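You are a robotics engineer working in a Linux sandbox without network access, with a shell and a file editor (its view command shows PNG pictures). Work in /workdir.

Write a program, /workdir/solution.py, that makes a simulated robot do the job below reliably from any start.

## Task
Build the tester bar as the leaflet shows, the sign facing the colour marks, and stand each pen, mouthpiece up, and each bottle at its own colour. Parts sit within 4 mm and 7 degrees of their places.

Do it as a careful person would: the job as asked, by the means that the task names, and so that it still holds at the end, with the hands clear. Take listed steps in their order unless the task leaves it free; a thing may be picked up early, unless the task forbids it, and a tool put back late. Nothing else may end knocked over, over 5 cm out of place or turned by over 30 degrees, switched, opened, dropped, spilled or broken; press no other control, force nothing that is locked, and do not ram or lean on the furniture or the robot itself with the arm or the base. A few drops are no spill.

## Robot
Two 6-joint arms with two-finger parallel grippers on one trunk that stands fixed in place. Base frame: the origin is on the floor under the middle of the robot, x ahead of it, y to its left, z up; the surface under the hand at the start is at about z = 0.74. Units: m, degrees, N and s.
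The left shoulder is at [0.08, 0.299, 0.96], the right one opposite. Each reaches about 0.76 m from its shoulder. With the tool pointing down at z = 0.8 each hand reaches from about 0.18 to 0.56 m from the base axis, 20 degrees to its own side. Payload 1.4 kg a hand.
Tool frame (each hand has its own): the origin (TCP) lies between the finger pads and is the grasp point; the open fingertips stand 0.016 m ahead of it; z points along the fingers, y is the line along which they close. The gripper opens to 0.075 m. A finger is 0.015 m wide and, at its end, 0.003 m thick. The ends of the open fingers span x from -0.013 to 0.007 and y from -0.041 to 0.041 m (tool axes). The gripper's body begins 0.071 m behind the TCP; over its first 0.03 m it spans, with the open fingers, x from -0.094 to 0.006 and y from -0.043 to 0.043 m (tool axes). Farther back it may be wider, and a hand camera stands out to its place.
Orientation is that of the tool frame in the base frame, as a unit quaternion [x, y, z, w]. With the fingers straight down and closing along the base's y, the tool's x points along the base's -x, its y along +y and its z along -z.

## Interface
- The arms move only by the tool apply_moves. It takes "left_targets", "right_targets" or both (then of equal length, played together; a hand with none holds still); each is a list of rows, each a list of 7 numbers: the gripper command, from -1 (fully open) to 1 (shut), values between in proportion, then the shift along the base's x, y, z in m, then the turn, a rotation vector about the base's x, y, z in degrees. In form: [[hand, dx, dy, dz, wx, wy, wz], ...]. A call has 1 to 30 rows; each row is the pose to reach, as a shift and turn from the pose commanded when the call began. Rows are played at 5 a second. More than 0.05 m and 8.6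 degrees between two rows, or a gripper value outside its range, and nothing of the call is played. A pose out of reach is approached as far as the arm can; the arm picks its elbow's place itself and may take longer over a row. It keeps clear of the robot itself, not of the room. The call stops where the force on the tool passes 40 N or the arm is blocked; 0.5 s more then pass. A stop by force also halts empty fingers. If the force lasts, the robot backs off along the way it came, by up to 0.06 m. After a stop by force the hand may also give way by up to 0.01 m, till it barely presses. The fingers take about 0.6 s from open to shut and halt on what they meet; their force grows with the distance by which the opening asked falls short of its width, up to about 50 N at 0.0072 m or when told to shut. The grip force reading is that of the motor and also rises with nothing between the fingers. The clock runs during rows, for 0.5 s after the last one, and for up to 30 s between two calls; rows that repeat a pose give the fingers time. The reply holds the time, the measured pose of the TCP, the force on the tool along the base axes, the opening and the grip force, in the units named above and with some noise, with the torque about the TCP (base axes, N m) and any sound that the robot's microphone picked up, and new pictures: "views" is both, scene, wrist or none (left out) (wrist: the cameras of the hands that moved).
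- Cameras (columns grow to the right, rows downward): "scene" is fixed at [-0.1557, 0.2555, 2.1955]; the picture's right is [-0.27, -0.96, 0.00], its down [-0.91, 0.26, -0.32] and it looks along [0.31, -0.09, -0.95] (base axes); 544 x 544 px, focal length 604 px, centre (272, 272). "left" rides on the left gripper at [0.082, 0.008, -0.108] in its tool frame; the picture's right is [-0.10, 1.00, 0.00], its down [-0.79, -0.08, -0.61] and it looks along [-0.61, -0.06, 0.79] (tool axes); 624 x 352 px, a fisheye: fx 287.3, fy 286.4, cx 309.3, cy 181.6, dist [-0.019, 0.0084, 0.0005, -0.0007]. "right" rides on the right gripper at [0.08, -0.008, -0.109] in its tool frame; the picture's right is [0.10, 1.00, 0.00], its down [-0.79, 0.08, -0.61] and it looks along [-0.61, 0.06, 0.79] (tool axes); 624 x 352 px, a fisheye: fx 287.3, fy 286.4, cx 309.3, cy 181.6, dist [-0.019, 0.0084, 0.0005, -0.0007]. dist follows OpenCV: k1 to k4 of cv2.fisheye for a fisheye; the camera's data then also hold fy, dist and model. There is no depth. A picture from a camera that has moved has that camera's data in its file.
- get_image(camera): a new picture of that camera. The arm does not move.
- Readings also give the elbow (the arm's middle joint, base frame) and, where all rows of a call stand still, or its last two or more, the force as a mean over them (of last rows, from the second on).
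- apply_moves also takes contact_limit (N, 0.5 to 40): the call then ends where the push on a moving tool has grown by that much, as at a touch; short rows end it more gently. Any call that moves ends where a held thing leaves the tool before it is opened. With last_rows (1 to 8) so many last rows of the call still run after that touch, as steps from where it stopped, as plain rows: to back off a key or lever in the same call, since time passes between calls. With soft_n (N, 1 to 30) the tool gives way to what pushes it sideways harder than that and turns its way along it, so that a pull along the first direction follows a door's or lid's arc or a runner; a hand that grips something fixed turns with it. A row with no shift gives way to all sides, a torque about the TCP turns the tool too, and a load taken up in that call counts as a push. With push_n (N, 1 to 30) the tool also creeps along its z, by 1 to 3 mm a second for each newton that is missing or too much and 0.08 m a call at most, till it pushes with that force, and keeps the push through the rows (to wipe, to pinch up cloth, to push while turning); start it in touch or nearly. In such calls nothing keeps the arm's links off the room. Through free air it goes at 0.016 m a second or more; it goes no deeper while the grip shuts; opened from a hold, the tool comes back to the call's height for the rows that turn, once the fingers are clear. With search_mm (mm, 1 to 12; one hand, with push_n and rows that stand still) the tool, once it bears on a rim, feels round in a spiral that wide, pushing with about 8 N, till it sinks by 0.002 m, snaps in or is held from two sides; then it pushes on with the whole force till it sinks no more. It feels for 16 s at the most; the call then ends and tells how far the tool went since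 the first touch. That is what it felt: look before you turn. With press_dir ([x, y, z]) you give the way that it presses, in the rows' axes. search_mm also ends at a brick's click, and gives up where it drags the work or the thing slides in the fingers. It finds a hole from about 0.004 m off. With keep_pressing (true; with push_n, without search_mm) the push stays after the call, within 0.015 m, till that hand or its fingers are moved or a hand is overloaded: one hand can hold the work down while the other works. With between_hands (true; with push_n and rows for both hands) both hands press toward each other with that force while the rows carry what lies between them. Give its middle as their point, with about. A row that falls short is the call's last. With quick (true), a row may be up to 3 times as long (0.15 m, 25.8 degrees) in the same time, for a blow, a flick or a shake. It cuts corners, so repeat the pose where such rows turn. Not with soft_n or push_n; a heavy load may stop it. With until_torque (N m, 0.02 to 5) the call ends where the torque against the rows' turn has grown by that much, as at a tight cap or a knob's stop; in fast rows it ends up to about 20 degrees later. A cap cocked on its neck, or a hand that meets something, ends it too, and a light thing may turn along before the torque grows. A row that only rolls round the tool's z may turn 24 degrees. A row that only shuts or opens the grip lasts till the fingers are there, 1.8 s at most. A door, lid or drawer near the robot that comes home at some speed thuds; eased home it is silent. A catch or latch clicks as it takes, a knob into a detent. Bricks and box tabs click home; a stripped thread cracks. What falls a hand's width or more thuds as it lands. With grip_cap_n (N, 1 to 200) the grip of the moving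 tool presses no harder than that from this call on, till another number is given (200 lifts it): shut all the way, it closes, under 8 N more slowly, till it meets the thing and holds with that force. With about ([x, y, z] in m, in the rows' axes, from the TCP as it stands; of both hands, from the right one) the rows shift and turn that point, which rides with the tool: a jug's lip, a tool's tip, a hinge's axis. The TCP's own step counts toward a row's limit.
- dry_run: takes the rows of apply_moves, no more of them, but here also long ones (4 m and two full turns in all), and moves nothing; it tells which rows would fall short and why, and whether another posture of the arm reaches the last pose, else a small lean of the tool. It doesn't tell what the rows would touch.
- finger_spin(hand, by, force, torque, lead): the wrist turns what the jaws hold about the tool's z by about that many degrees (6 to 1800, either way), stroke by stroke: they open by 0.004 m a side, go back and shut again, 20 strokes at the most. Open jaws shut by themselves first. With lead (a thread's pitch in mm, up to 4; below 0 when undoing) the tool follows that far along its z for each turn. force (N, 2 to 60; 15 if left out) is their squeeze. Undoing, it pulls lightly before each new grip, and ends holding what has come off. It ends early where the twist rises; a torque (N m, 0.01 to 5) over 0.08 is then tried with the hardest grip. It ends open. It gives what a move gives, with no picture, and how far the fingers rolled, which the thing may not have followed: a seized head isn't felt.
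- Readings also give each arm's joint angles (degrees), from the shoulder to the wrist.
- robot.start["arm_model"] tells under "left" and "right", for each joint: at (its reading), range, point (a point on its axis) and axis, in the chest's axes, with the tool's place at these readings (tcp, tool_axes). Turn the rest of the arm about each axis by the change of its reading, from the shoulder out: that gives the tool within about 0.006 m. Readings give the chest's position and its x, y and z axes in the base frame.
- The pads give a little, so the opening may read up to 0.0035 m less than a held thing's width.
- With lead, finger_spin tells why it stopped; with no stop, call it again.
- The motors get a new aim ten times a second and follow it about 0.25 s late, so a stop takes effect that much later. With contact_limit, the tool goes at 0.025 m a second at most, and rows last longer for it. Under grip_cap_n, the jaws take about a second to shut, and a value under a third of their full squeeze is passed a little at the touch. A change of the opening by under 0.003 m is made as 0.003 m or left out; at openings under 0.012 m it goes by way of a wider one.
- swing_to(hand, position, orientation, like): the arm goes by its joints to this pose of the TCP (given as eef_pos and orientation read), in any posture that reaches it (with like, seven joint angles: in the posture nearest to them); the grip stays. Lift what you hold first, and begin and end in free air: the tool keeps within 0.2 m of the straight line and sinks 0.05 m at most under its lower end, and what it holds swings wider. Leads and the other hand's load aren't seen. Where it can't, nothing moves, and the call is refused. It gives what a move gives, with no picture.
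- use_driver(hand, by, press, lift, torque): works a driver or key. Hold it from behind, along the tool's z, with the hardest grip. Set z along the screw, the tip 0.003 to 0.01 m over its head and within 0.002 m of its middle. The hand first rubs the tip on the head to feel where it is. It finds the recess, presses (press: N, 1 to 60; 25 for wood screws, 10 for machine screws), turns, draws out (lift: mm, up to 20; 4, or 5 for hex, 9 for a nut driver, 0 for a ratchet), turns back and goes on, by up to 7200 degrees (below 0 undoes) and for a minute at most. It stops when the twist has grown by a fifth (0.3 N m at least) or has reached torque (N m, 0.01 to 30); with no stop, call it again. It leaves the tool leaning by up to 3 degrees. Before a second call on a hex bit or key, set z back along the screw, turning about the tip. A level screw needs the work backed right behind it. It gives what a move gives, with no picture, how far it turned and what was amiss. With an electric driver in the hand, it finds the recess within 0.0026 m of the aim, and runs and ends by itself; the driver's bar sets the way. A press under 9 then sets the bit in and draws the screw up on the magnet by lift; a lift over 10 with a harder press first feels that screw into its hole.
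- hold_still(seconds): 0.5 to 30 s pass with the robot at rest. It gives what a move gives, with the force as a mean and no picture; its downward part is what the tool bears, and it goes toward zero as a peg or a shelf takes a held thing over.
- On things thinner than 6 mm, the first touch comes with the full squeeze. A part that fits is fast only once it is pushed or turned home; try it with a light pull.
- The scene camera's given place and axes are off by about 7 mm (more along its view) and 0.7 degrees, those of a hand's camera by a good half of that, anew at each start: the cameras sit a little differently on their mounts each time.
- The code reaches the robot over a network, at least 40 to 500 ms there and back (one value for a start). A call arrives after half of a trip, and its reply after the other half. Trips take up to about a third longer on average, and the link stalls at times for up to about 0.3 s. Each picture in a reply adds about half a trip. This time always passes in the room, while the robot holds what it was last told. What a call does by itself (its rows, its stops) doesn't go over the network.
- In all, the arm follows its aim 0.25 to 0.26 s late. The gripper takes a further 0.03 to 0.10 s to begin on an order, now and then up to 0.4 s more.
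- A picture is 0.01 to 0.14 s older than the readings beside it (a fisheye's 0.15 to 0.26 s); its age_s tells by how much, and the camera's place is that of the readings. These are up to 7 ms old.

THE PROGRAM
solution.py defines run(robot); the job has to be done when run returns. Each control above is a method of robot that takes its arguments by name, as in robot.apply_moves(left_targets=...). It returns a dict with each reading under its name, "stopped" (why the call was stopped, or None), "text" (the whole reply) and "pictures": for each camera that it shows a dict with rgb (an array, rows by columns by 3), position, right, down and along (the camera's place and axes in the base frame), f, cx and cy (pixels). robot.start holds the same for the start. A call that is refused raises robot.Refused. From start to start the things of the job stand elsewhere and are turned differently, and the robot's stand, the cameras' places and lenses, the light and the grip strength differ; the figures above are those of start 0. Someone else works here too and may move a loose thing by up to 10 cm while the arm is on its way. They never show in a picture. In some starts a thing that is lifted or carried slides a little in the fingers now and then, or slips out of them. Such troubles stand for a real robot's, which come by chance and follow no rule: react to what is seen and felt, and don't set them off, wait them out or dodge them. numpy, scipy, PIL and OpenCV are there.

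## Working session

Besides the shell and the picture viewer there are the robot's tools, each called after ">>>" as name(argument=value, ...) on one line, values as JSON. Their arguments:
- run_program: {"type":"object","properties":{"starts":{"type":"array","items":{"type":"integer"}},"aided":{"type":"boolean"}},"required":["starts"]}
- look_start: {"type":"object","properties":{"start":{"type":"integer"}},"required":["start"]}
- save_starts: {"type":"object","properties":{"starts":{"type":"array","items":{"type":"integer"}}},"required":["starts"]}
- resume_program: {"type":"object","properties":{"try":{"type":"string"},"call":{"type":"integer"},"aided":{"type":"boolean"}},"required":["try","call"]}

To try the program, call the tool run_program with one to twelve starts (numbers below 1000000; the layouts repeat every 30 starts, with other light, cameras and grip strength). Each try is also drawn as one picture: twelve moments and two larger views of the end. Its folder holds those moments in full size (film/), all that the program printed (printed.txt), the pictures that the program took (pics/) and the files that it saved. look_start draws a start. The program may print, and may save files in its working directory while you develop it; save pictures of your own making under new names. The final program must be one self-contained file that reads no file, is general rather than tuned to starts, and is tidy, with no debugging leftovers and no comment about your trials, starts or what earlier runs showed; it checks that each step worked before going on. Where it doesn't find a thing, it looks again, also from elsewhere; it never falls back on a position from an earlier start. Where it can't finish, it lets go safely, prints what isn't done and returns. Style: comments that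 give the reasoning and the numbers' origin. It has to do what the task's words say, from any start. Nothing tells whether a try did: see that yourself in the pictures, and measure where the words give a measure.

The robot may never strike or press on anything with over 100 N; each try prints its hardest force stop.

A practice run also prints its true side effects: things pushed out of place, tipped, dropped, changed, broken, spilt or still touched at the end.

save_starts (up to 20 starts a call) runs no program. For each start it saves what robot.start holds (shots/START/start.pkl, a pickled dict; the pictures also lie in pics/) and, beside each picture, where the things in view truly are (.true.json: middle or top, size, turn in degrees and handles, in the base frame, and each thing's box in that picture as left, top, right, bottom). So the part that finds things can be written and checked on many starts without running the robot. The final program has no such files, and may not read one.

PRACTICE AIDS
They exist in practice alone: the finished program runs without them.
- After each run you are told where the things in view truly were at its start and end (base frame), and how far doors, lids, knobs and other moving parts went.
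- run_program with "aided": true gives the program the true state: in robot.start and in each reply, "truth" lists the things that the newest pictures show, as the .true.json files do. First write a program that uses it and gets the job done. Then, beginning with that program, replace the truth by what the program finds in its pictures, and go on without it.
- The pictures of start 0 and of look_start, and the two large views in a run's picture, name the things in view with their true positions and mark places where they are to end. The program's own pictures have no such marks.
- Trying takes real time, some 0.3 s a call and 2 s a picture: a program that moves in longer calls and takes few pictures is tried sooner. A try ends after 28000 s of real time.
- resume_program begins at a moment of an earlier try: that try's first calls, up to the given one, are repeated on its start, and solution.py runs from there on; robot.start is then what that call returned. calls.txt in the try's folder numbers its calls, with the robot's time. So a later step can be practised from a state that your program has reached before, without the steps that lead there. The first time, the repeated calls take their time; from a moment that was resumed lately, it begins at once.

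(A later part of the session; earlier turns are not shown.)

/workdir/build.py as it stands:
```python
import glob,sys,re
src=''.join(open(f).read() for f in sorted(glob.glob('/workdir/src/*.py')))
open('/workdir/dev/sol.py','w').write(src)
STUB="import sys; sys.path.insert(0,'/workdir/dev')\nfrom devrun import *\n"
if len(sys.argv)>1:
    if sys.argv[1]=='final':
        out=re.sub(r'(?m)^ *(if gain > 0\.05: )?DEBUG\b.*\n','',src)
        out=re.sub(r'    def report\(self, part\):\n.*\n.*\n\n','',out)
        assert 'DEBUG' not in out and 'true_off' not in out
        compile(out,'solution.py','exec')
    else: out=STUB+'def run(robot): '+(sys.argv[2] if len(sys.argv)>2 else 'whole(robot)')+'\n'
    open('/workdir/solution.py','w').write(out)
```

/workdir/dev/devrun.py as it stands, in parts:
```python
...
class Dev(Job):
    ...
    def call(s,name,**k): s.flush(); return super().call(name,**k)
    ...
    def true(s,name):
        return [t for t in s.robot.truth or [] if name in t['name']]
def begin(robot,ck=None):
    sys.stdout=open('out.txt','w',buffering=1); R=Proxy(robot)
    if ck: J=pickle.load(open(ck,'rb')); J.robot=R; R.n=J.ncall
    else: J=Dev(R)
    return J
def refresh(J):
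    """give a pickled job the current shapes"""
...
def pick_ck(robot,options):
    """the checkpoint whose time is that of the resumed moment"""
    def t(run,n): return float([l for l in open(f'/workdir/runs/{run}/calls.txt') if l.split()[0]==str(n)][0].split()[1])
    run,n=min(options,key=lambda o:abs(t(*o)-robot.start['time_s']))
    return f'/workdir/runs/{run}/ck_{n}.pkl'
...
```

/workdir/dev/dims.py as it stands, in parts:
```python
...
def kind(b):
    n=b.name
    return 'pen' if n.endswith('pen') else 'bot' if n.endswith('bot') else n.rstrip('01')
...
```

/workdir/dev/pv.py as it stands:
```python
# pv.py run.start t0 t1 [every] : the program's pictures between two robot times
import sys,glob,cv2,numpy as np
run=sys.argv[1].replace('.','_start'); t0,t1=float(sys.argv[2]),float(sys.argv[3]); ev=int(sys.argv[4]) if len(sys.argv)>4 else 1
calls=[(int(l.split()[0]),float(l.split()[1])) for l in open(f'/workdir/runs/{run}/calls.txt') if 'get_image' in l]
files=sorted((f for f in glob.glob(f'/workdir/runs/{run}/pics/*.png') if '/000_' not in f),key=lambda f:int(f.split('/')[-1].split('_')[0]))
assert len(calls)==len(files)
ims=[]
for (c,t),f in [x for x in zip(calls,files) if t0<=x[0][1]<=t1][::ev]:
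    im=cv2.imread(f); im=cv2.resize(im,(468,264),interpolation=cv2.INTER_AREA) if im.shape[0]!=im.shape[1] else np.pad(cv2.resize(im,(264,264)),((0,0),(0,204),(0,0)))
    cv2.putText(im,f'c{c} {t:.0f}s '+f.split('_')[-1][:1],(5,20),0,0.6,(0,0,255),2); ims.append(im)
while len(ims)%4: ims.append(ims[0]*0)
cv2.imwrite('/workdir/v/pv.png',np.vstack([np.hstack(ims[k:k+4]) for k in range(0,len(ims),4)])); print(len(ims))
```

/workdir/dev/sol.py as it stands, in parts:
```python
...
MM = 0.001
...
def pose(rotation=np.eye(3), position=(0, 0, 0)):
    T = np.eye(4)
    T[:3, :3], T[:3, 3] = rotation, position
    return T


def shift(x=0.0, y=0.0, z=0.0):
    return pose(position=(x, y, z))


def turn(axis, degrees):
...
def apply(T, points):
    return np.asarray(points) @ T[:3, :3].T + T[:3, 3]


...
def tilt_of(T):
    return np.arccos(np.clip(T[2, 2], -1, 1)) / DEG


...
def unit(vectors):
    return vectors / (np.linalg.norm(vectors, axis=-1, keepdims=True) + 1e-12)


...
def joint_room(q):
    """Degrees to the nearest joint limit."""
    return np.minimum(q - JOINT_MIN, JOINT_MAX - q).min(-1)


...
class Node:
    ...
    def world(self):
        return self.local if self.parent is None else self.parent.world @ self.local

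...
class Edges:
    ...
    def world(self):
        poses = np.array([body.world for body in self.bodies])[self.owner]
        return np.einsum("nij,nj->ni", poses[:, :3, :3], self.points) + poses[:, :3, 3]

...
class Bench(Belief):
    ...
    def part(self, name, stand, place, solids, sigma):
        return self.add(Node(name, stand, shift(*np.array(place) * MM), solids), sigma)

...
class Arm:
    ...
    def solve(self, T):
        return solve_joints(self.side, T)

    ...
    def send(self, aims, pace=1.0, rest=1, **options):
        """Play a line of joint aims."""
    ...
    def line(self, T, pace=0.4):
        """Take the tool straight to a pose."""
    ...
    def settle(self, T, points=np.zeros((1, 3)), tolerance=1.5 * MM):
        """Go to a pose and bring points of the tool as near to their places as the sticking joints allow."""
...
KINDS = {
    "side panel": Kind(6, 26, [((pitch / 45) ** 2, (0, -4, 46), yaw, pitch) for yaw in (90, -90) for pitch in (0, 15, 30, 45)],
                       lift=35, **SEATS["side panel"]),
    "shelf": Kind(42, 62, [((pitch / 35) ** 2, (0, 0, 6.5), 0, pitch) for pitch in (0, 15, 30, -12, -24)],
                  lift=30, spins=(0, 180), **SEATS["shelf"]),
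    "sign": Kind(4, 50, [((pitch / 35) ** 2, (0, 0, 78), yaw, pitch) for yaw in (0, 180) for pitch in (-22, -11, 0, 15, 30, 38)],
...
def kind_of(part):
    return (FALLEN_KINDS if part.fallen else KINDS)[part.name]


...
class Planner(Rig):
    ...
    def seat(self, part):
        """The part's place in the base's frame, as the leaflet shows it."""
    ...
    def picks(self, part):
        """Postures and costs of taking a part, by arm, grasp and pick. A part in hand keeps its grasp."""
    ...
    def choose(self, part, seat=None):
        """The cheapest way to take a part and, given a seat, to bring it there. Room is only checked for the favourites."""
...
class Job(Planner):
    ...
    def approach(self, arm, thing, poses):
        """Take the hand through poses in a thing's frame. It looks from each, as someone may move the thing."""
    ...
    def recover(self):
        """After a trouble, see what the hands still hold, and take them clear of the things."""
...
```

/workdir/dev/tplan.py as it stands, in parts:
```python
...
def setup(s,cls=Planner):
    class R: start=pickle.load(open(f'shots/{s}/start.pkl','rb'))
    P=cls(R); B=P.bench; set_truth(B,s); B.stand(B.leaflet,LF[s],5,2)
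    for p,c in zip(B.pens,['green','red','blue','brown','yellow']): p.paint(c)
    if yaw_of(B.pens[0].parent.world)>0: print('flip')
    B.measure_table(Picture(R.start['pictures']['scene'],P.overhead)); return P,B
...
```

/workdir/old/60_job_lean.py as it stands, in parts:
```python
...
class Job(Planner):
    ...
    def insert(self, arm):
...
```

View /workdir/v/ends.png

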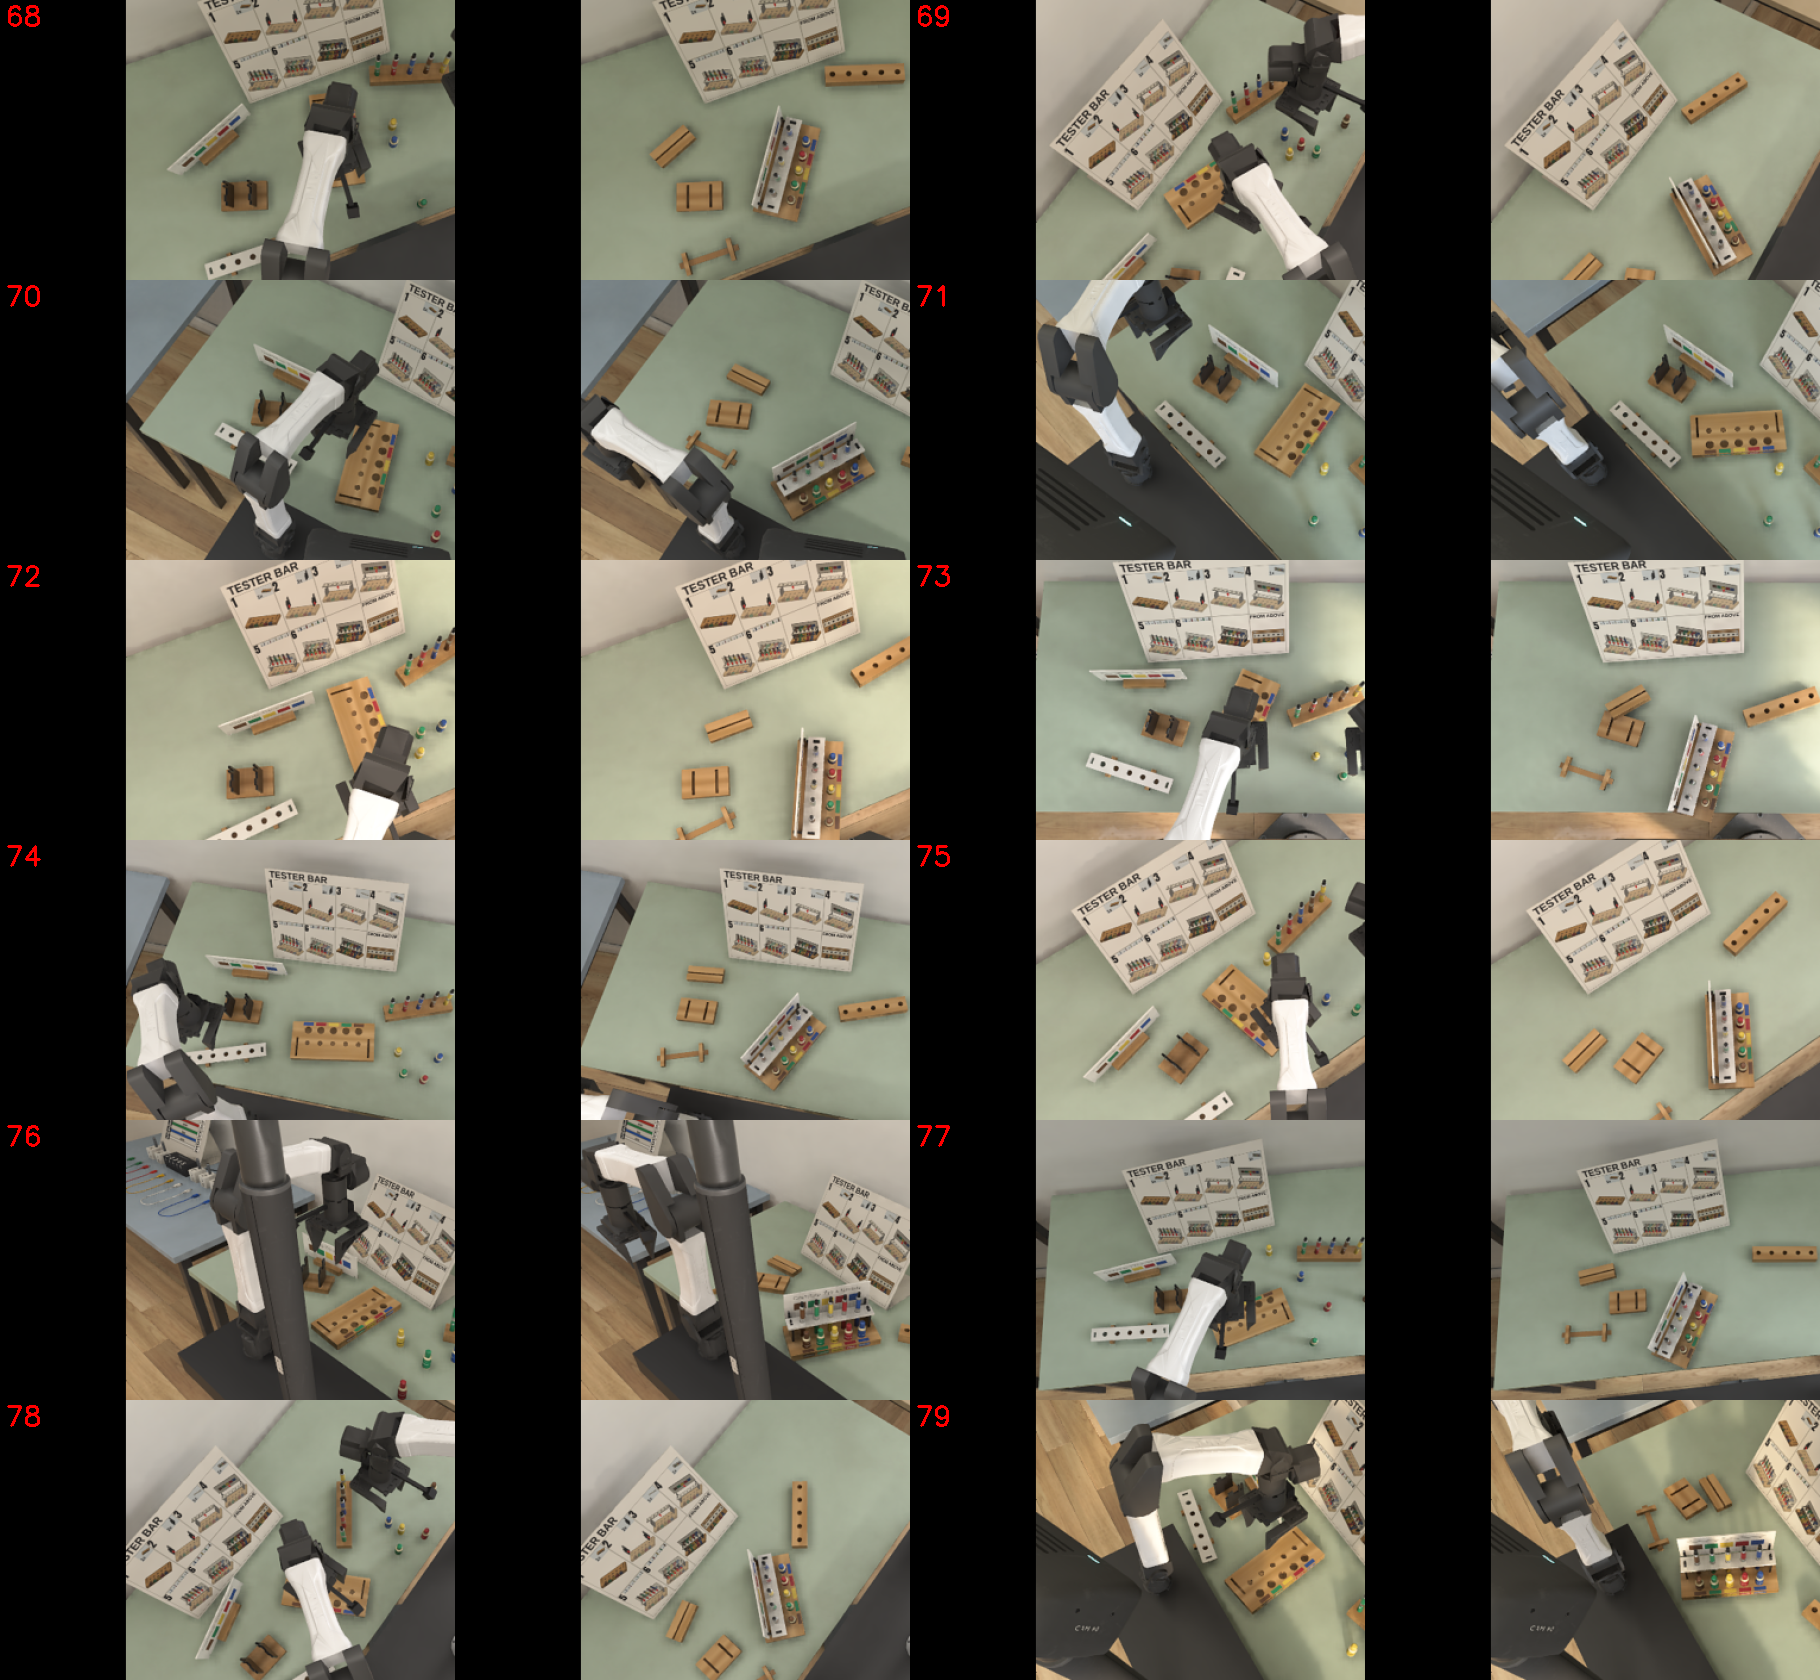

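>>> save_starts(starts=[71,72,68])

```text
shots/71: start.pkl, pics/000_scene.true.json, pics/000_right.true.json, pics/000_left.true.json
shots/72: start.pkl, pics/000_scene.true.json, pics/000_right.true.json, pics/000_left.true.json
shots/68: start.pkl, pics/000_scene.true.json, pics/000_right.true.json, pics/000_left.true.json
```

```bash
cd /workdir && ls runs/037_start73/film; python3 - <<'E'
import glob
run='037_start73'
calls=[(int(l.split()[0]),float(l.split()[1])) for l in open(f'/workdir/runs/{run}/calls.txt') if 'get_image' in l]
files=sorted((f for f in glob.glob(f'/workdir/runs/{run}/pics/*.png') if '/000_' not in f),key=lambda f:int(f.split('/')[-1].split('_')[0]))
print([(c,t,f.split('_')[-1][0]) for (c,t),f in zip(calls,files) if 300<t<520])
E
python3 dev/pv.py 037.73 330 470 1
```

```text
00_0s.png
01_64s.png
02_99s.png
03_147s.png
04_210s.png
05_263s.png
06_380s.png
07_477s.png
08_662s.png
09_914s.png
10_1017s.png
11_1177s.png
[(111, 301.9, 'l'), (113, 307.3, 'l'), (122, 332.9, 'r'), (123, 333.2, 'l'), (125, 336.9, 'r'), (126, 337.1, 'l'), (132, 345.2, 'r'), (133, 345.4, 'l'), (137, 351.4, 'r'), (138, 351.6, 'l'), (143, 360.9, 'r'), (144, 361.1, 'l'), (147, 369.5, 'r'), (150, 380.1, 'r'), (152, 383.9, 'r'), (158, 405.1, 'l'), (159, 405.3, 'r'), (167, 415.3, 'l'), (168, 415.5, 'r'), (177, 429.1, 'l'), (178, 429.3, 'r'), (182, 434.6, 'l'), (183, 434.8, 'r'), (186, 440.8, 'l'), (188, 445.9, 'r'), (190, 449.5, 'r'), (198, 473.4, 'l'), (199, 473.6, 'r'), (207, 484.6, 'l'), (208, 484.8, 'r'), (214, 492.7, 'r'), (226, 508.4, 'l'), (227, 508.6, 'r')]
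24
```

View /workdir/v/pv.png

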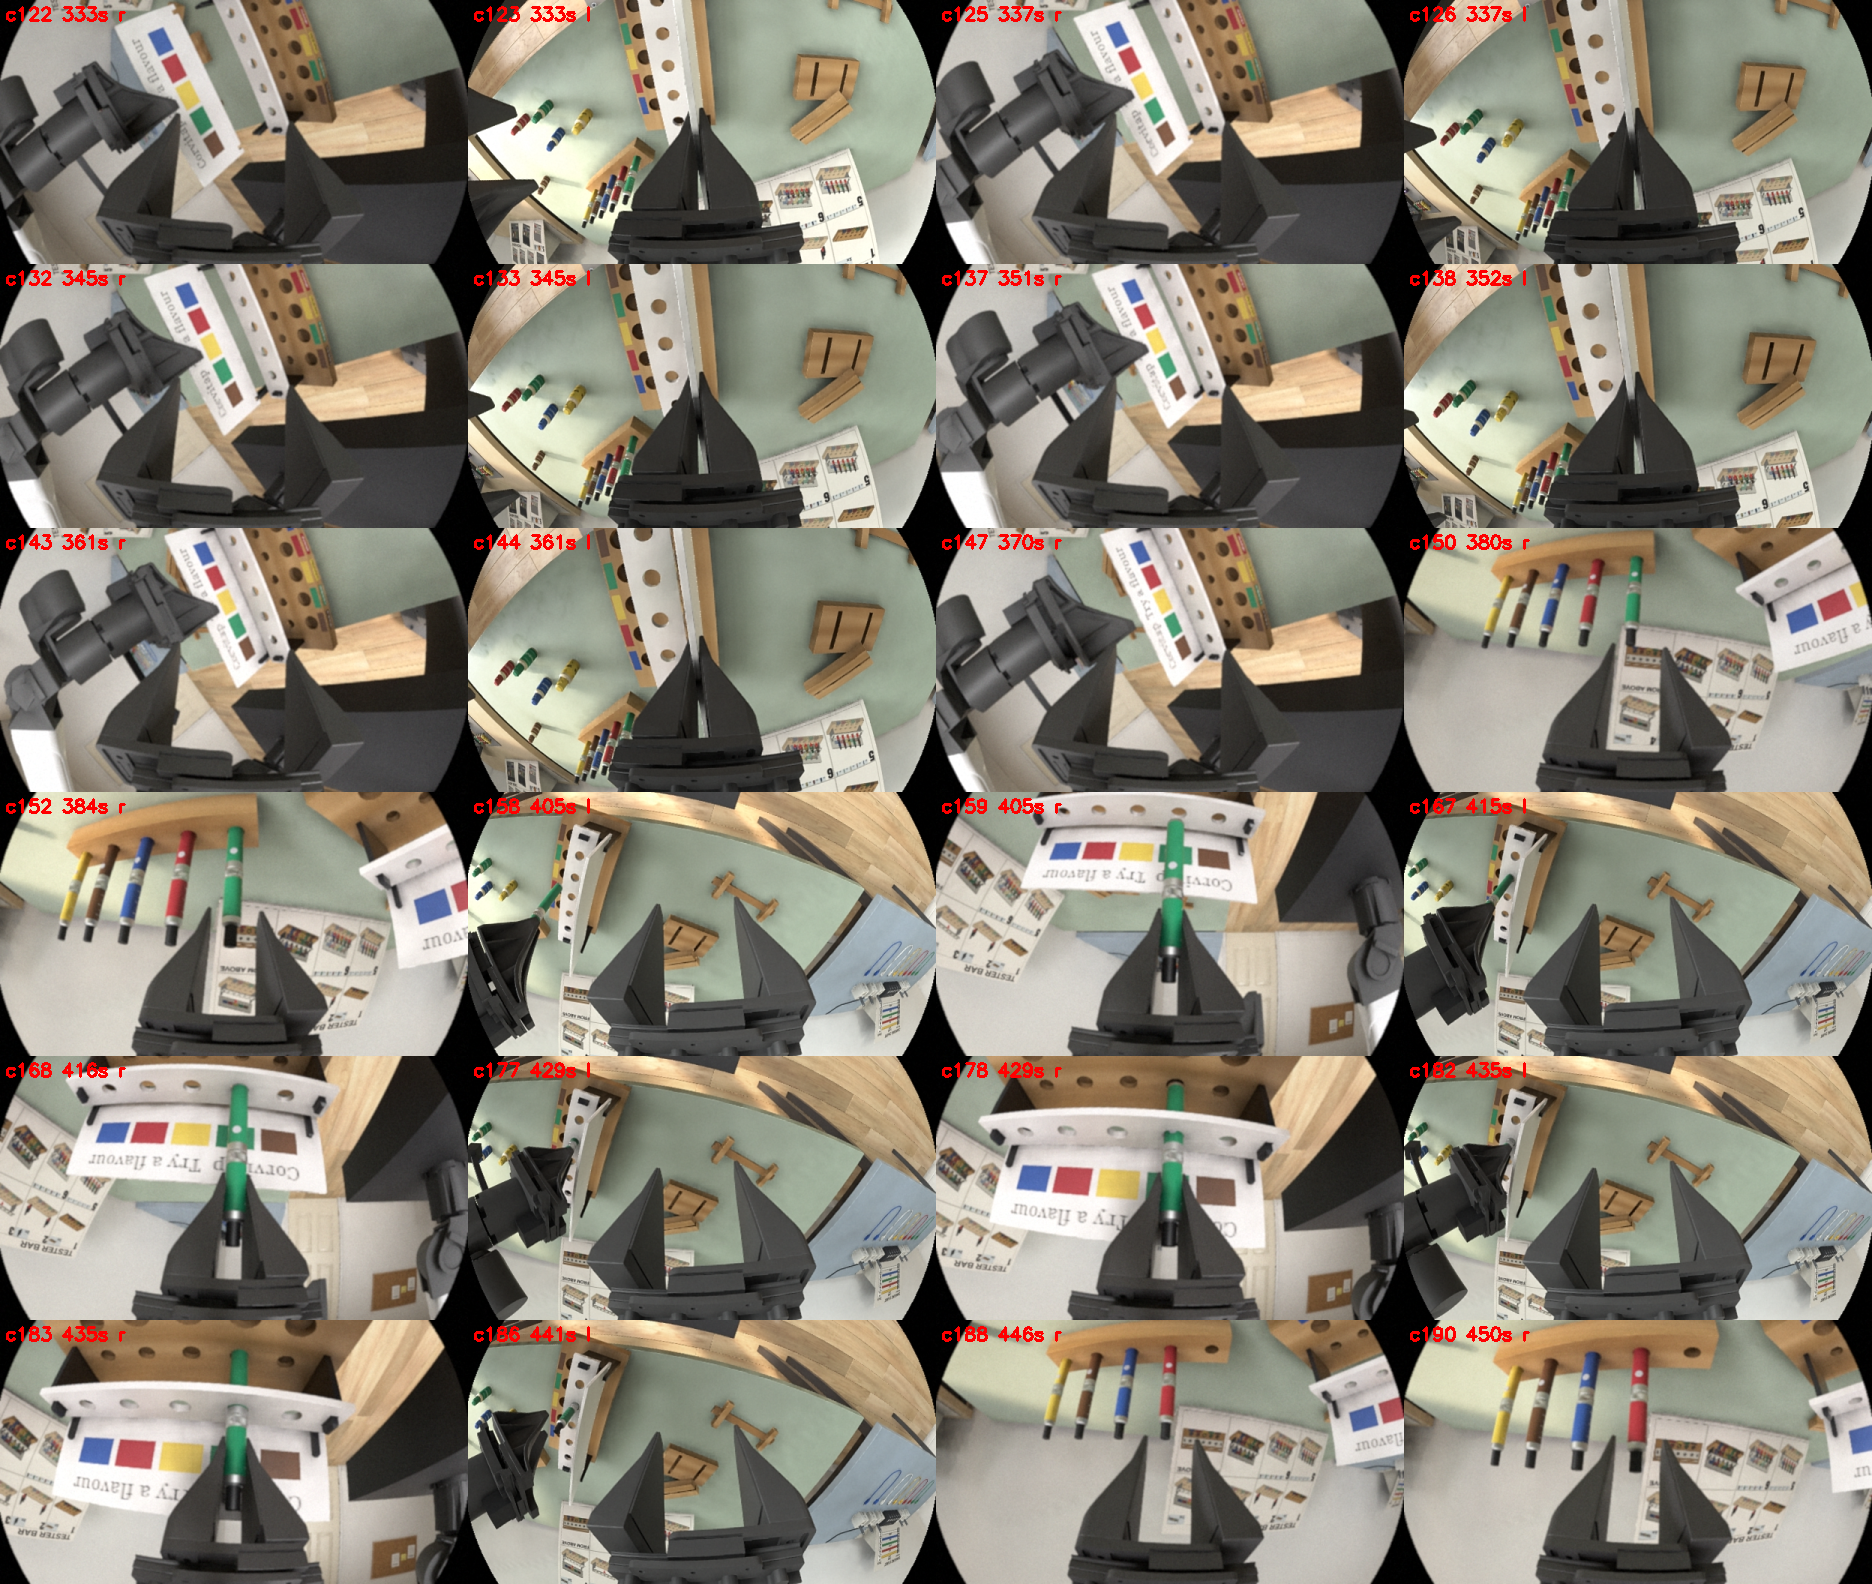

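```bash
cd /workdir && for d in runs/02[5-9]_* runs/03[0-2]_*; do echo "== $d $(tail -1 $d/solution.py | cut -c1-150)"; grep -E "sign block" $d/out.txt 2>/dev/null | grep get_i | sed -E 's/None//g; s/  +/ /g' | cut -c1-130 | tail -14; done; for s in 43 42 51 57 62; do grep -E "CK.*next sign|plan sign" runs/035_start$s/out.txt | tr '\n' ' '; echo; done; sed -n 108,124p runs/037_start73/calls.txt
```

```text
== runs/025_start51             if 'sign' in t['name']: print(c,t)
== runs/026_start51 def run(robot): watch_fetch(robot,'/workdir/runs/024_start51/ck_154.pkl','left','sign',3)
 way 10 miss 6 W 156 get_i [('sign', [0.64, 0.539, 0.79], 2, -94.0), ('sign block', [0.641, 0.538, 0.749], 0, -94.0)]
 W 161 get_i [('sign', [0.64, 0.539, 0.79], 2, -94.0), ('sign block', [0.641, 0.538, 0.749], 0, -94.0)]
 W 172 get_i [('sign', [0.61, 0.538, 0.809], 14, -95.0), ('sign block', [0.622, 0.537, 0.76], 11, -93.0)]
 W 173 get_i [('sign', [0.61, 0.538, 0.809], 14, -95.0), ('sign block', [0.622, 0.537, 0.76], 11, -93.0)]
== runs/027_start51     cv2.imwrite('x.png', r['pictures']['right']['rgb'][...,::-1])
== runs/028_start51     cv2.imwrite('x.png', r['pictures']['right']['rgb'][...,::-1])
== runs/029_start51 def run(robot): watch_fetch(robot,pick_ck(robot,[('024_start51',154),('024_start47',222),('021_start32',int(open('/workdir/dev/n.txt').read()))]),'lef
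 way 10 miss 6 W 156 get_i [('sign', [0.64, 0.539, 0.79], 2, -94.0), ('sign block', [0.641, 0.538, 0.749], 0, -94.0)]
 W 158 get_i [('sign', [0.64, 0.539, 0.79], 2, -94.0), ('sign block', [0.641, 0.538, 0.749], 0, -94.0)]
 W 167 get_i [('sign', [0.606, 0.539, 0.835], 15, -95.0), ('sign block', [0.622, 0.538, 0.749], 0, -95.0)]
 W 168 get_i [('sign', [0.606, 0.54, 0.835], 15, -95.0), ('sign block', [0.622, 0.538, 0.749], 0, -95.0)]
== runs/030_start47 def run(robot): watch_fetch(robot,pick_ck(robot,[('024_start51',154),('024_start47',222),('021_start32',int(open('/workdir/dev/n.txt').read()))]),'lef
 way 11 miss 6 W 224 get_i [('sign', [0.588, 0.468, 0.79], 2, -81.0), ('sign block', [0.59, 0.468, 0.749], 0, -81.0)]
 W 226 get_i [('sign', [0.588, 0.468, 0.79], 2, -81.0), ('sign block', [0.59, 0.468, 0.749], 0, -81.0)]
 W 231 get_i [('sign', [0.565, 0.463, 0.837], 9, -81.0), ('sign block', [0.579, 0.466, 0.749], 0, -81.0)]
 W 232 get_i [('sign', [0.565, 0.463, 0.837], 10, -81.0), ('sign block', [0.579, 0.466, 0.749], 0, -81.0)]
== runs/031_start32 def run(robot): watch_fetch(robot,pick_ck(robot,[('024_start51',154),('024_start47',222),('021_start32',305)]),'left','sign',3,carry)
 way 4 miss 5 W 308 get_i [('sign', [0.66, 0.551, 0.79], 2, -96.0), ('sign block', [0.662, 0.55, 0.749], 0, -96.0)]
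 W 311 get_i [('sign', [0.66, 0.551, 0.79], 2, -96.0), ('sign block', [0.662, 0.55, 0.749], 0, -96.0)]
 W 321 get_i [('sign', [0.627, 0.55, 0.835], 24, -96.0), ('sign block', [0.651, 0.551, 0.775], 26, -90.0)]
 W 322 get_i [('sign', [0.627, 0.55, 0.835], 24, -96.0), ('sign block', [0.651, 0.551, 0.775], 26, -90.0)]
== runs/032_start32 def run(robot): watch_fetch(robot,pick_ck(robot,[('024_start51',154),('024_start47',222),('021_start32',305)]),'left','sign',3,carry)
 way 4 miss 4 W 308 get_i [('sign', [0.66, 0.551, 0.79], 2, -96.0), ('sign block', [0.662, 0.55, 0.749], 0, -96.0)]
 W 311 get_i [('sign', [0.66, 0.551, 0.79], 2, -96.0), ('sign block', [0.662, 0.55, 0.749], 0, -96.0)]
 W 322 get_i [('sign', [0.608, 0.554, 0.834], 25, -96.0), ('sign block', [0.634, 0.549, 0.749], 0, -97.0)]
 W 323 get_i [('sign', [0.608, 0.554, 0.834], 25, -96.0), ('sign block', [0.634, 0.549, 0.749], 0, -97.0)]
== CK 121 next sign cpu 106 plan sign 3.1879747391031543 left (2, 5, 0) 
== CK 237 next sign cpu 143 plan sign 2.938566095360329 left (3, 5, 0) 
== CK 125 next sign cpu 116 plan sign 4.290382439777234 left (1, 4, 0) == CK 137 next sign cpu 120 plan sign 4.424810023013747 left (0, 3, 0) 
== CK 248 next sign cpu 139 plan sign 4.792299501917686 left (3, 8, 0) 
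== CK 145 next sign cpu 128 plan sign 7.525294965205266 left (1, 8, 0) == CK 152 next sign cpu 129 plan sign 9.067197486717552 left (1, 9, 0) 
108 295.2 s apply_moves
109 295.3 s get_image
110 301.7 s apply_moves
111 301.9 s get_image
112 307.1 s apply_moves
113 307.3 s get_image
114 312.3 s apply_moves
115 313.9 s apply_moves
116 315.2 s apply_moves
117 317.4 s apply_moves
118 319.1 s apply_moves
119 322.1 s apply_moves
120 327.4 s apply_moves
121 332.8 s apply_moves
122 332.9 s get_image
123 333.2 s get_image
124 336.8 s apply_moves
```

```bash
cd /workdir && cat >> dev/devrun.py <<'E'
SIGN_CKS=[('035_start62',152),('035_start57',248),('035_start43',121),('035_start42',237),('035_start51',137)]
def grip_sign(robot):
    "fetch the sign up to the grip"
    J=begin(robot,pick_ck(robot,SIGN_CKS)); refresh(J)
    bench=J.bench; part=bench.sign; kind=kind_of(part)
    for _ in range(4):
        plan=J.choose(part,bench.base.world@J.seat(part)); arm=plan.arm
        standoff, near, entry, held, lifted = kind.pick_poses[plan.grasp, plan.pick]; tip=kind.picks[plan.pick][1]; print('tip',tip,'grasp',plan.grasp)
        arm.grip=kind.opening; J.approach(arm,part,[standoff,near]); stood=part.world
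        if joint_room(arm.solve(stood @ np.array([entry, held, lifted]))).min() >= 0: break
        J.recover()
    def look(tag,wait=0):
        if wait: J.call('hold_still',seconds=wait)
        J.robot.get_image(camera='left'); print('LOOK',tag,J.robot.t,[(t['name'],t['centre'],t['tilt'],t['yaw']) for t in J.true('sign')])
    look('before')
    arm.settle(stood@entry,tolerance=2*MM); arm.grip=.016
    with contextlib.suppress(Trouble): arm.line(stood@held,.2)
    arm.settle(stood@held,tolerance=4*MM); arm.grip=0; arm.send([arm.aim],rest=3); look('gripped')
    return J,arm,unit((stood@(lifted-held))[:3,3]),look
def cling(robot,lift,pace=.3):
    try:
        J,arm,up,look=grip_sign(robot)
        arm.line(shift(*up*lift)@arm.tool,pace); look('lifted')
        for w in (.5,1,1,2,3,5,10):
            b=J.true('sign block')
            if b and b[0]['centre'][2]<.7495: break
            look('wait',w)
    except BaseException: traceback.print_exc(file=sys.stdout)
E
python3 build.py dev "cling(robot,.028)"
```

```text
(no output)
```

>>> resume_program(try="035_start62", call=152, aided=true)

```text
start 62: the program ran to its end; ended at 382 s after 20 calls; force stops 0; side effects: tb sign is still touched; picture: runs/039_start62/film.png
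truly, at the start (base frame, m): tester bar base middle [0.528, 0.186, 0.751], turned -177.0 degrees; side panel middle [0.514, 0.457, 0.79], turned -72.0 degrees; side panel middle [0.532, 0.4, 0.79], turned -72.0 degrees; pen shelf middle [0.383, 0.502, 0.757], turned -87.0 degrees; sign middle [0.66, 0.551, 0.79], turned -96.0 degrees; brown tester pen middle [0.628, -0.098, 0.81], turned 71.0 degrees; tobacco tester bottle middle [0.317, -0.106, 0.771], turned 59.0 degrees; green tester pen middle [0.672, 0.03, 0.81], turned 71.0 degrees; menthol tester bottle middle [0.464, 0.069, 0.771], turned 5.0 degrees; yellow tester pen middle [0.613, -0.14, 0.81], turned 71.0 degrees; vanilla tester bottle middle [0.489, 0.006, 0.771], turned -2.0 degrees; red tester pen middle [0.657, -0.013, 0.81], turned 71.0 degrees; cherry tester bottle middle [0.409, -0.178, 0.771], turned -52.0 degrees; blue tester pen middle [0.643, -0.055, 0.81], turned 71.0 degrees; blueberry tester bottle middle [0.398, -0.021, 0.771], turned -29.0 degrees; panel block middle [0.523, 0.428, 0.749], turned -72.0 degrees
truly, at the end (base frame, m): tester bar base middle [0.353, 0.236, 0.751], turned -46.0 degrees; side panel middle [0.29, 0.331, 0.791], turned -46.0 degrees; side panel middle [0.447, 0.171, 0.791], turned -46.0 degrees; pen shelf middle [0.36, 0.242, 0.812], turned 134.0 degrees; sign middle [0.612, 0.551, 0.806], turned -97.0 degrees; brown tester pen middle [0.628, -0.098, 0.81], turned 71.0 degrees; tobacco tester bottle middle [0.317, -0.106, 0.771], turned 59.0 degrees; green tester pen middle [0.672, 0.03, 0.81], turned 71.0 degrees; menthol tester bottle middle [0.464, 0.069, 0.771], turned 5.0 degrees; yellow tester pen middle [0.613, -0.14, 0.81], turned 71.0 degrees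; vanilla tester bottle middle [0.489, 0.006, 0.771], turned -2.0 degrees; red tester pen middle [0.657, -0.013, 0.81], turned 71.0 degrees; cherry tester bottle middle [0.409, -0.178, 0.771], turned -52.0 degrees; blue tester pen middle [0.643, -0.055, 0.81], turned 71.0 degrees; blueberry tester bottle middle [0.398, -0.021, 0.771], turned -29.0 degrees; sign block middle [0.629, 0.548, 0.749], turned -98.0 degrees
```

>>> resume_program(try="035_start43", call=121, aided=true)

```text
start 43: the program ran to its end; ended at 350 s after 26 calls; force stops 0; side effects: tb sign is still touched; picture: runs/040_start43/film.png
truly, at the start (base frame, m): tester bar base middle [0.501, 0.227, 0.751], turned -23.0 degrees; side panel middle [0.475, 0.479, 0.79], turned -106.0 degrees; side panel middle [0.459, 0.421, 0.79], turned -106.0 degrees; pen shelf middle [0.339, 0.543, 0.757], turned -108.0 degrees; sign middle [0.613, 0.519, 0.79], turned -89.0 degrees; brown tester pen middle [0.551, -0.052, 0.81], turned 110.0 degrees; tobacco tester bottle middle [0.504, -0.265, 0.771], turned -82.0 degrees; green tester pen middle [0.504, 0.075, 0.81], turned 110.0 degrees; menthol tester bottle middle [0.332, -0.053, 0.771], turned 85.0 degrees; yellow tester pen middle [0.567, -0.094, 0.81], turned 110.0 degrees; vanilla tester bottle middle [0.388, 0.021, 0.771], turned 14.0 degrees; red tester pen middle [0.52, 0.033, 0.81], turned 110.0 degrees; cherry tester bottle middle [0.327, -0.146, 0.771], turned 88.0 degrees; blue tester pen middle [0.535, -0.01, 0.81], turned 110.0 degrees; blueberry tester bottle middle [0.397, -0.075, 0.771], turned 76.0 degrees; panel block middle [0.467, 0.45, 0.749], turned -106.0 degrees
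truly, at the end (base frame, m): tester bar base middle [0.341, 0.202, 0.751], turned -28.0 degrees; side panel middle [0.253, 0.275, 0.791], turned -28.0 degrees; side panel middle [0.451, 0.169, 0.792], turned -28.0 degrees; pen shelf middle [0.346, 0.211, 0.813], turned 152.0 degrees; sign middle [0.58, 0.513, 0.808], turned -89.0 degrees; brown tester pen middle [0.551, -0.052, 0.81], turned 110.0 degrees; tobacco tester bottle middle [0.504, -0.265, 0.771], turned -82.0 degrees; green tester pen middle [0.504, 0.075, 0.81], turned 110.0 degrees; menthol tester bottle middle [0.332, -0.053, 0.771], turned 85.0 degrees; yellow tester pen middle [0.567, -0.094, 0.81], turned 110.0 degrees; vanilla tester bottle middle [0.388, 0.021, 0.771], turned 14.0 degrees; red tester pen middle [0.52, 0.033, 0.81], turned 110.0 degrees; cherry tester bottle middle [0.327, -0.146, 0.771], turned 88.0 degrees; blue tester pen middle [0.535, -0.01, 0.81], turned 110.0 degrees; blueberry tester bottle middle [0.397, -0.075, 0.771], turned 76.0 degrees; sign block middle [0.592, 0.513, 0.758], turned -88.0 degrees
```

```bash
cd /workdir; grep -hE "LOOK|^tip|Trace|Error|Trouble" runs/03[89]_*/out.txt | cut -c1-200
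```

```text
tip 27 grasp 1
LOOK before 364.6 [('sign', [0.66, 0.551, 0.79], 2, -96.0), ('sign block', [0.662, 0.55, 0.749], 0, -96.0)]
LOOK gripped 379.4 [('sign', [0.634, 0.552, 0.795], 29, -97.0), ('sign block', [0.654, 0.549, 0.759], 25, -97.0)]
LOOK lifted 381.8 [('sign', [0.612, 0.551, 0.806], 27, -97.0), ('sign block', [0.629, 0.548, 0.749], 0, -98.0)]
```

```bash
cd /workdir; ls -d runs/03[7-9]* runs/04* | tr '\n' ' '; echo; grep -HE "LOOK|^tip|Trace|Error|Trouble" runs/039_*/out.txt runs/04*/out.txt | cut -c1-220; cat solution.py | head -5
```

```text
runs/037_start68 runs/037_start69 runs/037_start70 runs/037_start71 runs/037_start72 runs/037_start73 runs/037_start74 runs/037_start75 runs/037_start76 runs/037_start77 runs/037_start78 runs/037_start79 runs/039_start62 runs/040_start43 
runs/039_start62/out.txt:tip 27 grasp 1
runs/039_start62/out.txt:LOOK before 364.6 [('sign', [0.66, 0.551, 0.79], 2, -96.0), ('sign block', [0.662, 0.55, 0.749], 0, -96.0)]
runs/039_start62/out.txt:LOOK gripped 379.4 [('sign', [0.634, 0.552, 0.795], 29, -97.0), ('sign block', [0.654, 0.549, 0.759], 25, -97.0)]
runs/039_start62/out.txt:LOOK lifted 381.8 [('sign', [0.612, 0.551, 0.806], 27, -97.0), ('sign block', [0.629, 0.548, 0.749], 0, -98.0)]
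runs/040_start43/out.txt:tip 15 grasp 2
runs/040_start43/out.txt:LOOK before 308.9 [('sign', [0.613, 0.519, 0.79], 2, -89.0), ('sign block', [0.614, 0.519, 0.749], 0, -89.0)]
runs/040_start43/out.txt:LOOK gripped 317.9 [('sign', [0.597, 0.517, 0.793], 17, -89.0), ('sign block', [0.608, 0.517, 0.754], 11, -89.0)]
runs/040_start43/out.txt:LOOK lifted 320.4 [('sign', [0.58, 0.512, 0.806], 15, -89.0), ('sign block', [0.592, 0.513, 0.759], 11, -88.0)]
runs/040_start43/out.txt:LOOK wait 321.9 [('sign', [0.58, 0.512, 0.806], 15, -89.0), ('sign block', [0.592, 0.513, 0.759], 11, -88.0)]
runs/040_start43/out.txt:LOOK wait 323.9 [('sign', [0.58, 0.512, 0.806], 15, -89.0), ('sign block', [0.592, 0.513, 0.759], 11, -88.0)]
runs/040_start43/out.txt:LOOK wait 325.9 [('sign', [0.58, 0.513, 0.806], 15, -89.0), ('sign block', [0.592, 0.513, 0.759], 11, -88.0)]
runs/040_start43/out.txt:LOOK wait 328.9 [('sign', [0.58, 0.513, 0.807], 15, -89.0), ('sign block', [0.592, 0.513, 0.759], 11, -88.0)]
runs/040_start43/out.txt:LOOK wait 332.9 [('sign', [0.58, 0.513, 0.807], 15, -89.0), ('sign block', [0.592, 0.513, 0.758], 10, -88.0)]
runs/040_start43/out.txt:LOOK wait 338.9 [('sign', [0.58, 0.513, 0.807], 15, -89.0), ('sign block', [0.592, 0.513, 0.758], 10, -88.0)]
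runs/040_start43/out.txt:LOOK wait 349.9 [('sign', [0.58, 0.513, 0.808], 15, -89.0), ('sign block', [0.592, 0.513, 0.758], 10, -88.0)]
import sys; sys.path.insert(0,'/workdir/dev')
from devrun import *
def run(robot): cling(robot,.028)
```

```bash
cd /workdir && cat > /tmp/tup.py <<'E'
import sys; sys.path.insert(0,'/workdir/dev')
from tplan import *
np.set_printoptions(precision=1,suppress=True,linewidth=200,legacy='1.25')
kind=KINDS['sign']
for s in range(30):
    P,B=setup(s); plan=P.choose(B.sign); tip=kind.picks[plan.pick][1]
    if tip<3: continue
    g=kind.grasps[plan.grasp]; out=[]
    for th in range(tip,-4,-3):
        f=lambda d:B.sign.world@shift(0,-d*MM,.035)@turn('x',th)@g
        out.append((th,next(d for d in range(-60,150) if joint_room(plan.arm.solve(f(d)))>0)))
    print(s,'tip',tip,'g',plan.grasp,out)
E
OMP_NUM_THREADS=1 python3 /tmp/tup.py
cat >> dev/devrun.py <<'E'
def unwedge(robot,lift=.028,step=4):
    try:
        J,arm,up,look=grip_sign(robot); S=J.bench.sign.world; tip=tilt_of(pose(np.c_[up,up,up]))
        arm.line(shift(z=lift)@arm.tool,.3); look('lifted')
        T0=arm.tool; foot=apply(S,(0,0,lift))
        for a in np.r_[np.arange(step,tip+step+1,step)]:
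            T=shift(*foot)@pose(S[:3,:3])@turn('x',-a)@pose(S[:3,:3].T)@shift(*-foot)@T0
            d=next(d for d in range(0,150) if joint_room(arm.solve(shift(*-d*MM*S[:3,1])@T))>0)
            arm.line(shift(*-d*MM*S[:3,1])@T,.3); look(f'up {a} in {d}')
            b=J.true('sign block')
            if b and b[0]['centre'][2]<.7495 and a>step: break
    except BaseException: traceback.print_exc(file=sys.stdout)
E
python3 build.py dev "unwedge(robot)"
```

```text
1 tip 9 g 8 [(9, -17), (6, 0), (3, 17), (0, 34), (-3, 51)]
2 tip 21 g 11 [(21, -24), (18, -8), (15, 8), (12, 24), (9, 40), (6, 56), (3, 72), (0, 87), (-3, 103)]
4 tip 3 g 2 [(3, -46), (0, -29), (-3, -12)]
5 tip 9 g 0 [(9, -13), (6, 2), (3, 17), (0, 33), (-3, 48)]
6 tip 3 g 9 [(3, -31), (0, -14), (-3, 3)]
8 tip 3 g 7 [(3, -26), (0, -10), (-3, 6)]
12 tip 15 g 8 [(15, -18), (12, 0), (9, 17), (6, 34), (3, 51), (0, 68), (-3, 85)]
13 tip 12 g 1 [(12, -11), (9, 5), (6, 22), (3, 38), (0, 54), (-3, 70)]
14 tip 3 g 0 [(3, -20), (0, -5), (-3, 10)]
15 tip 9 g 2 [(9, -27), (6, -10), (3, 7), (0, 24), (-3, 41)]
17 tip 9 g 2 [(9, -15), (6, 2), (3, 19), (0, 36), (-3, 53)]
18 tip 6 g 8 [(6, -35), (3, -19), (0, -2), (-3, 16)]
20 tip 3 g 0 [(3, -20), (0, -4), (-3, 11)]
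21 tip 15 g 0 [(15, -15), (12, 0), (9, 15), (6, 31), (3, 46), (0, 61), (-3, 76)]
22 tip 6 g 1 [(6, -30), (3, -14), (0, 2), (-3, 18)]
23 tip 3 g 8 [(3, -32), (0, -15), (-3, 2)]
24 tip 6 g 1 [(6, -17), (3, -1), (0, 15), (-3, 31)]
25 tip 3 g 7 [(3, -30), (0, -14), (-3, 2)]
26 tip 6 g 8 [(6, -37), (3, -20), (0, -3), (-3, 14)]
27 tip 24 g 2 [(24, -31), (21, -14), (18, 3), (15, 20), (12, 37), (9, 55), (6, 72), (3, 89), (0, 105), (-3, 123)]
```

>>> resume_program(try="035_start43", call=121, aided=true)

```text
start 43: the program ran to its end; ended at 329 s after 18 calls; force stops 0; side effects: tb sign is still touched; picture: runs/041_start43/film.png
truly, at the start (base frame, m): tester bar base middle [0.501, 0.227, 0.751], turned -23.0 degrees; side panel middle [0.475, 0.479, 0.79], turned -106.0 degrees; side panel middle [0.459, 0.421, 0.79], turned -106.0 degrees; pen shelf middle [0.339, 0.543, 0.757], turned -108.0 degrees; sign middle [0.613, 0.519, 0.79], turned -89.0 degrees; brown tester pen middle [0.551, -0.052, 0.81], turned 110.0 degrees; tobacco tester bottle middle [0.504, -0.265, 0.771], turned -82.0 degrees; green tester pen middle [0.504, 0.075, 0.81], turned 110.0 degrees; menthol tester bottle middle [0.332, -0.053, 0.771], turned 85.0 degrees; yellow tester pen middle [0.567, -0.094, 0.81], turned 110.0 degrees; vanilla tester bottle middle [0.388, 0.021, 0.771], turned 14.0 degrees; red tester pen middle [0.52, 0.033, 0.81], turned 110.0 degrees; cherry tester bottle middle [0.327, -0.146, 0.771], turned 88.0 degrees; blue tester pen middle [0.535, -0.01, 0.81], turned 110.0 degrees; blueberry tester bottle middle [0.397, -0.075, 0.771], turned 76.0 degrees; panel block middle [0.467, 0.45, 0.749], turned -106.0 degrees
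truly, at the end (base frame, m): tester bar base middle [0.341, 0.202, 0.751], turned -28.0 degrees; side panel middle [0.253, 0.275, 0.791], turned -28.0 degrees; side panel middle [0.451, 0.169, 0.792], turned -28.0 degrees; pen shelf middle [0.346, 0.211, 0.813], turned 152.0 degrees; sign middle [0.576, 0.513, 0.808], turned -90.0 degrees; brown tester pen middle [0.551, -0.052, 0.81], turned 110.0 degrees; tobacco tester bottle middle [0.504, -0.265, 0.771], turned -82.0 degrees; green tester pen middle [0.504, 0.075, 0.81], turned 110.0 degrees; menthol tester bottle middle [0.332, -0.053, 0.771], turned 85.0 degrees; yellow tester pen middle [0.567, -0.094, 0.81], turned 110.0 degrees; vanilla tester bottle middle [0.388, 0.021, 0.771], turned 14.0 degrees; red tester pen middle [0.52, 0.033, 0.81], turned 110.0 degrees; cherry tester bottle middle [0.327, -0.146, 0.771], turned 88.0 degrees; blue tester pen middle [0.535, -0.01, 0.81], turned 110.0 degrees; blueberry tester bottle middle [0.397, -0.075, 0.771], turned 76.0 degrees; sign block middle [0.605, 0.515, 0.749], turned -88.0 degrees
```

>>> resume_program(try="035_start62", call=152, aided=true)

```text
start 62: the program ran to its end; ended at 381 s after 17 calls; force stops 0; side effects: tb sign is still touched; picture: runs/042_start62/film.png
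truly, at the start (base frame, m): tester bar base middle [0.528, 0.186, 0.751], turned -177.0 degrees; side panel middle [0.514, 0.457, 0.79], turned -72.0 degrees; side panel middle [0.532, 0.4, 0.79], turned -72.0 degrees; pen shelf middle [0.383, 0.502, 0.757], turned -87.0 degrees; sign middle [0.66, 0.551, 0.79], turned -96.0 degrees; brown tester pen middle [0.628, -0.098, 0.81], turned 71.0 degrees; tobacco tester bottle middle [0.317, -0.106, 0.771], turned 59.0 degrees; green tester pen middle [0.672, 0.03, 0.81], turned 71.0 degrees; menthol tester bottle middle [0.464, 0.069, 0.771], turned 5.0 degrees; yellow tester pen middle [0.613, -0.14, 0.81], turned 71.0 degrees; vanilla tester bottle middle [0.489, 0.006, 0.771], turned -2.0 degrees; red tester pen middle [0.657, -0.013, 0.81], turned 71.0 degrees; cherry tester bottle middle [0.409, -0.178, 0.771], turned -52.0 degrees; blue tester pen middle [0.643, -0.055, 0.81], turned 71.0 degrees; blueberry tester bottle middle [0.398, -0.021, 0.771], turned -29.0 degrees; panel block middle [0.523, 0.428, 0.749], turned -72.0 degrees
truly, at the end (base frame, m): tester bar base middle [0.353, 0.236, 0.751], turned -46.0 degrees; side panel middle [0.29, 0.331, 0.791], turned -46.0 degrees; side panel middle [0.447, 0.171, 0.791], turned -46.0 degrees; pen shelf middle [0.36, 0.242, 0.812], turned 134.0 degrees; sign middle [0.623, 0.547, 0.81], turned -96.0 degrees; brown tester pen middle [0.628, -0.098, 0.81], turned 71.0 degrees; tobacco tester bottle middle [0.317, -0.106, 0.771], turned 59.0 degrees; green tester pen middle [0.672, 0.03, 0.81], turned 71.0 degrees; menthol tester bottle middle [0.464, 0.069, 0.771], turned 5.0 degrees; yellow tester pen middle [0.613, -0.14, 0.81], turned 71.0 degrees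; vanilla tester bottle middle [0.489, 0.006, 0.771], turned -2.0 degrees; red tester pen middle [0.657, -0.013, 0.81], turned 71.0 degrees; cherry tester bottle middle [0.409, -0.178, 0.771], turned -52.0 degrees; blue tester pen middle [0.643, -0.055, 0.81], turned 71.0 degrees; blueberry tester bottle middle [0.398, -0.021, 0.771], turned -29.0 degrees; sign block middle [0.649, 0.543, 0.749], turned -97.0 degrees
```

```bash
cd /workdir; grep -hE "LOOK|^tip|Trace|Error|Trouble" runs/04[1-9]*/out.txt | cut -c1-200
```

```text
tip 15 grasp 2
LOOK before 308.0 [('sign', [0.613, 0.519, 0.79], 2, -89.0), ('sign block', [0.614, 0.519, 0.749], 0, -89.0)]
LOOK gripped 319.5 [('sign', [0.599, 0.518, 0.793], 17, -90.0), ('sign block', [0.611, 0.518, 0.754], 11, -90.0)]
LOOK lifted 321.9 [('sign', [0.591, 0.515, 0.81], 15, -90.0), ('sign block', [0.605, 0.515, 0.749], 0, -88.0)]
LOOK up 4.0 in 0 326.1 [('sign', [0.594, 0.515, 0.813], 11, -90.0), ('sign block', [0.605, 0.515, 0.749], 0, -88.0)]
LOOK up 8.0 in 21 328.4 [('sign', [0.576, 0.513, 0.808], 7, -90.0), ('sign block', [0.605, 0.515, 0.749], 0, -88.0)]
tip 27 grasp 1
LOOK before 358.7 [('sign', [0.66, 0.551, 0.79], 2, -96.0), ('sign block', [0.662, 0.55, 0.749], 0, -96.0)]
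LOOK gripped 371.2 [('sign', [0.635, 0.549, 0.795], 30, -97.0), ('sign block', [0.655, 0.547, 0.759], 25, -97.0)]
LOOK lifted 373.7 [('sign', [0.623, 0.546, 0.805], 27, -97.0), ('sign block', [0.644, 0.543, 0.762], 22, -95.0)]
LOOK up 4.0 in 0 376.9 [('sign', [0.622, 0.549, 0.809], 23, -96.0), ('sign block', [0.649, 0.543, 0.749], 0, -97.0)]
LOOK up 8.0 in 0 380.9 [('sign', [0.623, 0.547, 0.81], 19, -96.0), ('sign block', [0.649, 0.543, 0.749], 0, -97.0)]
```

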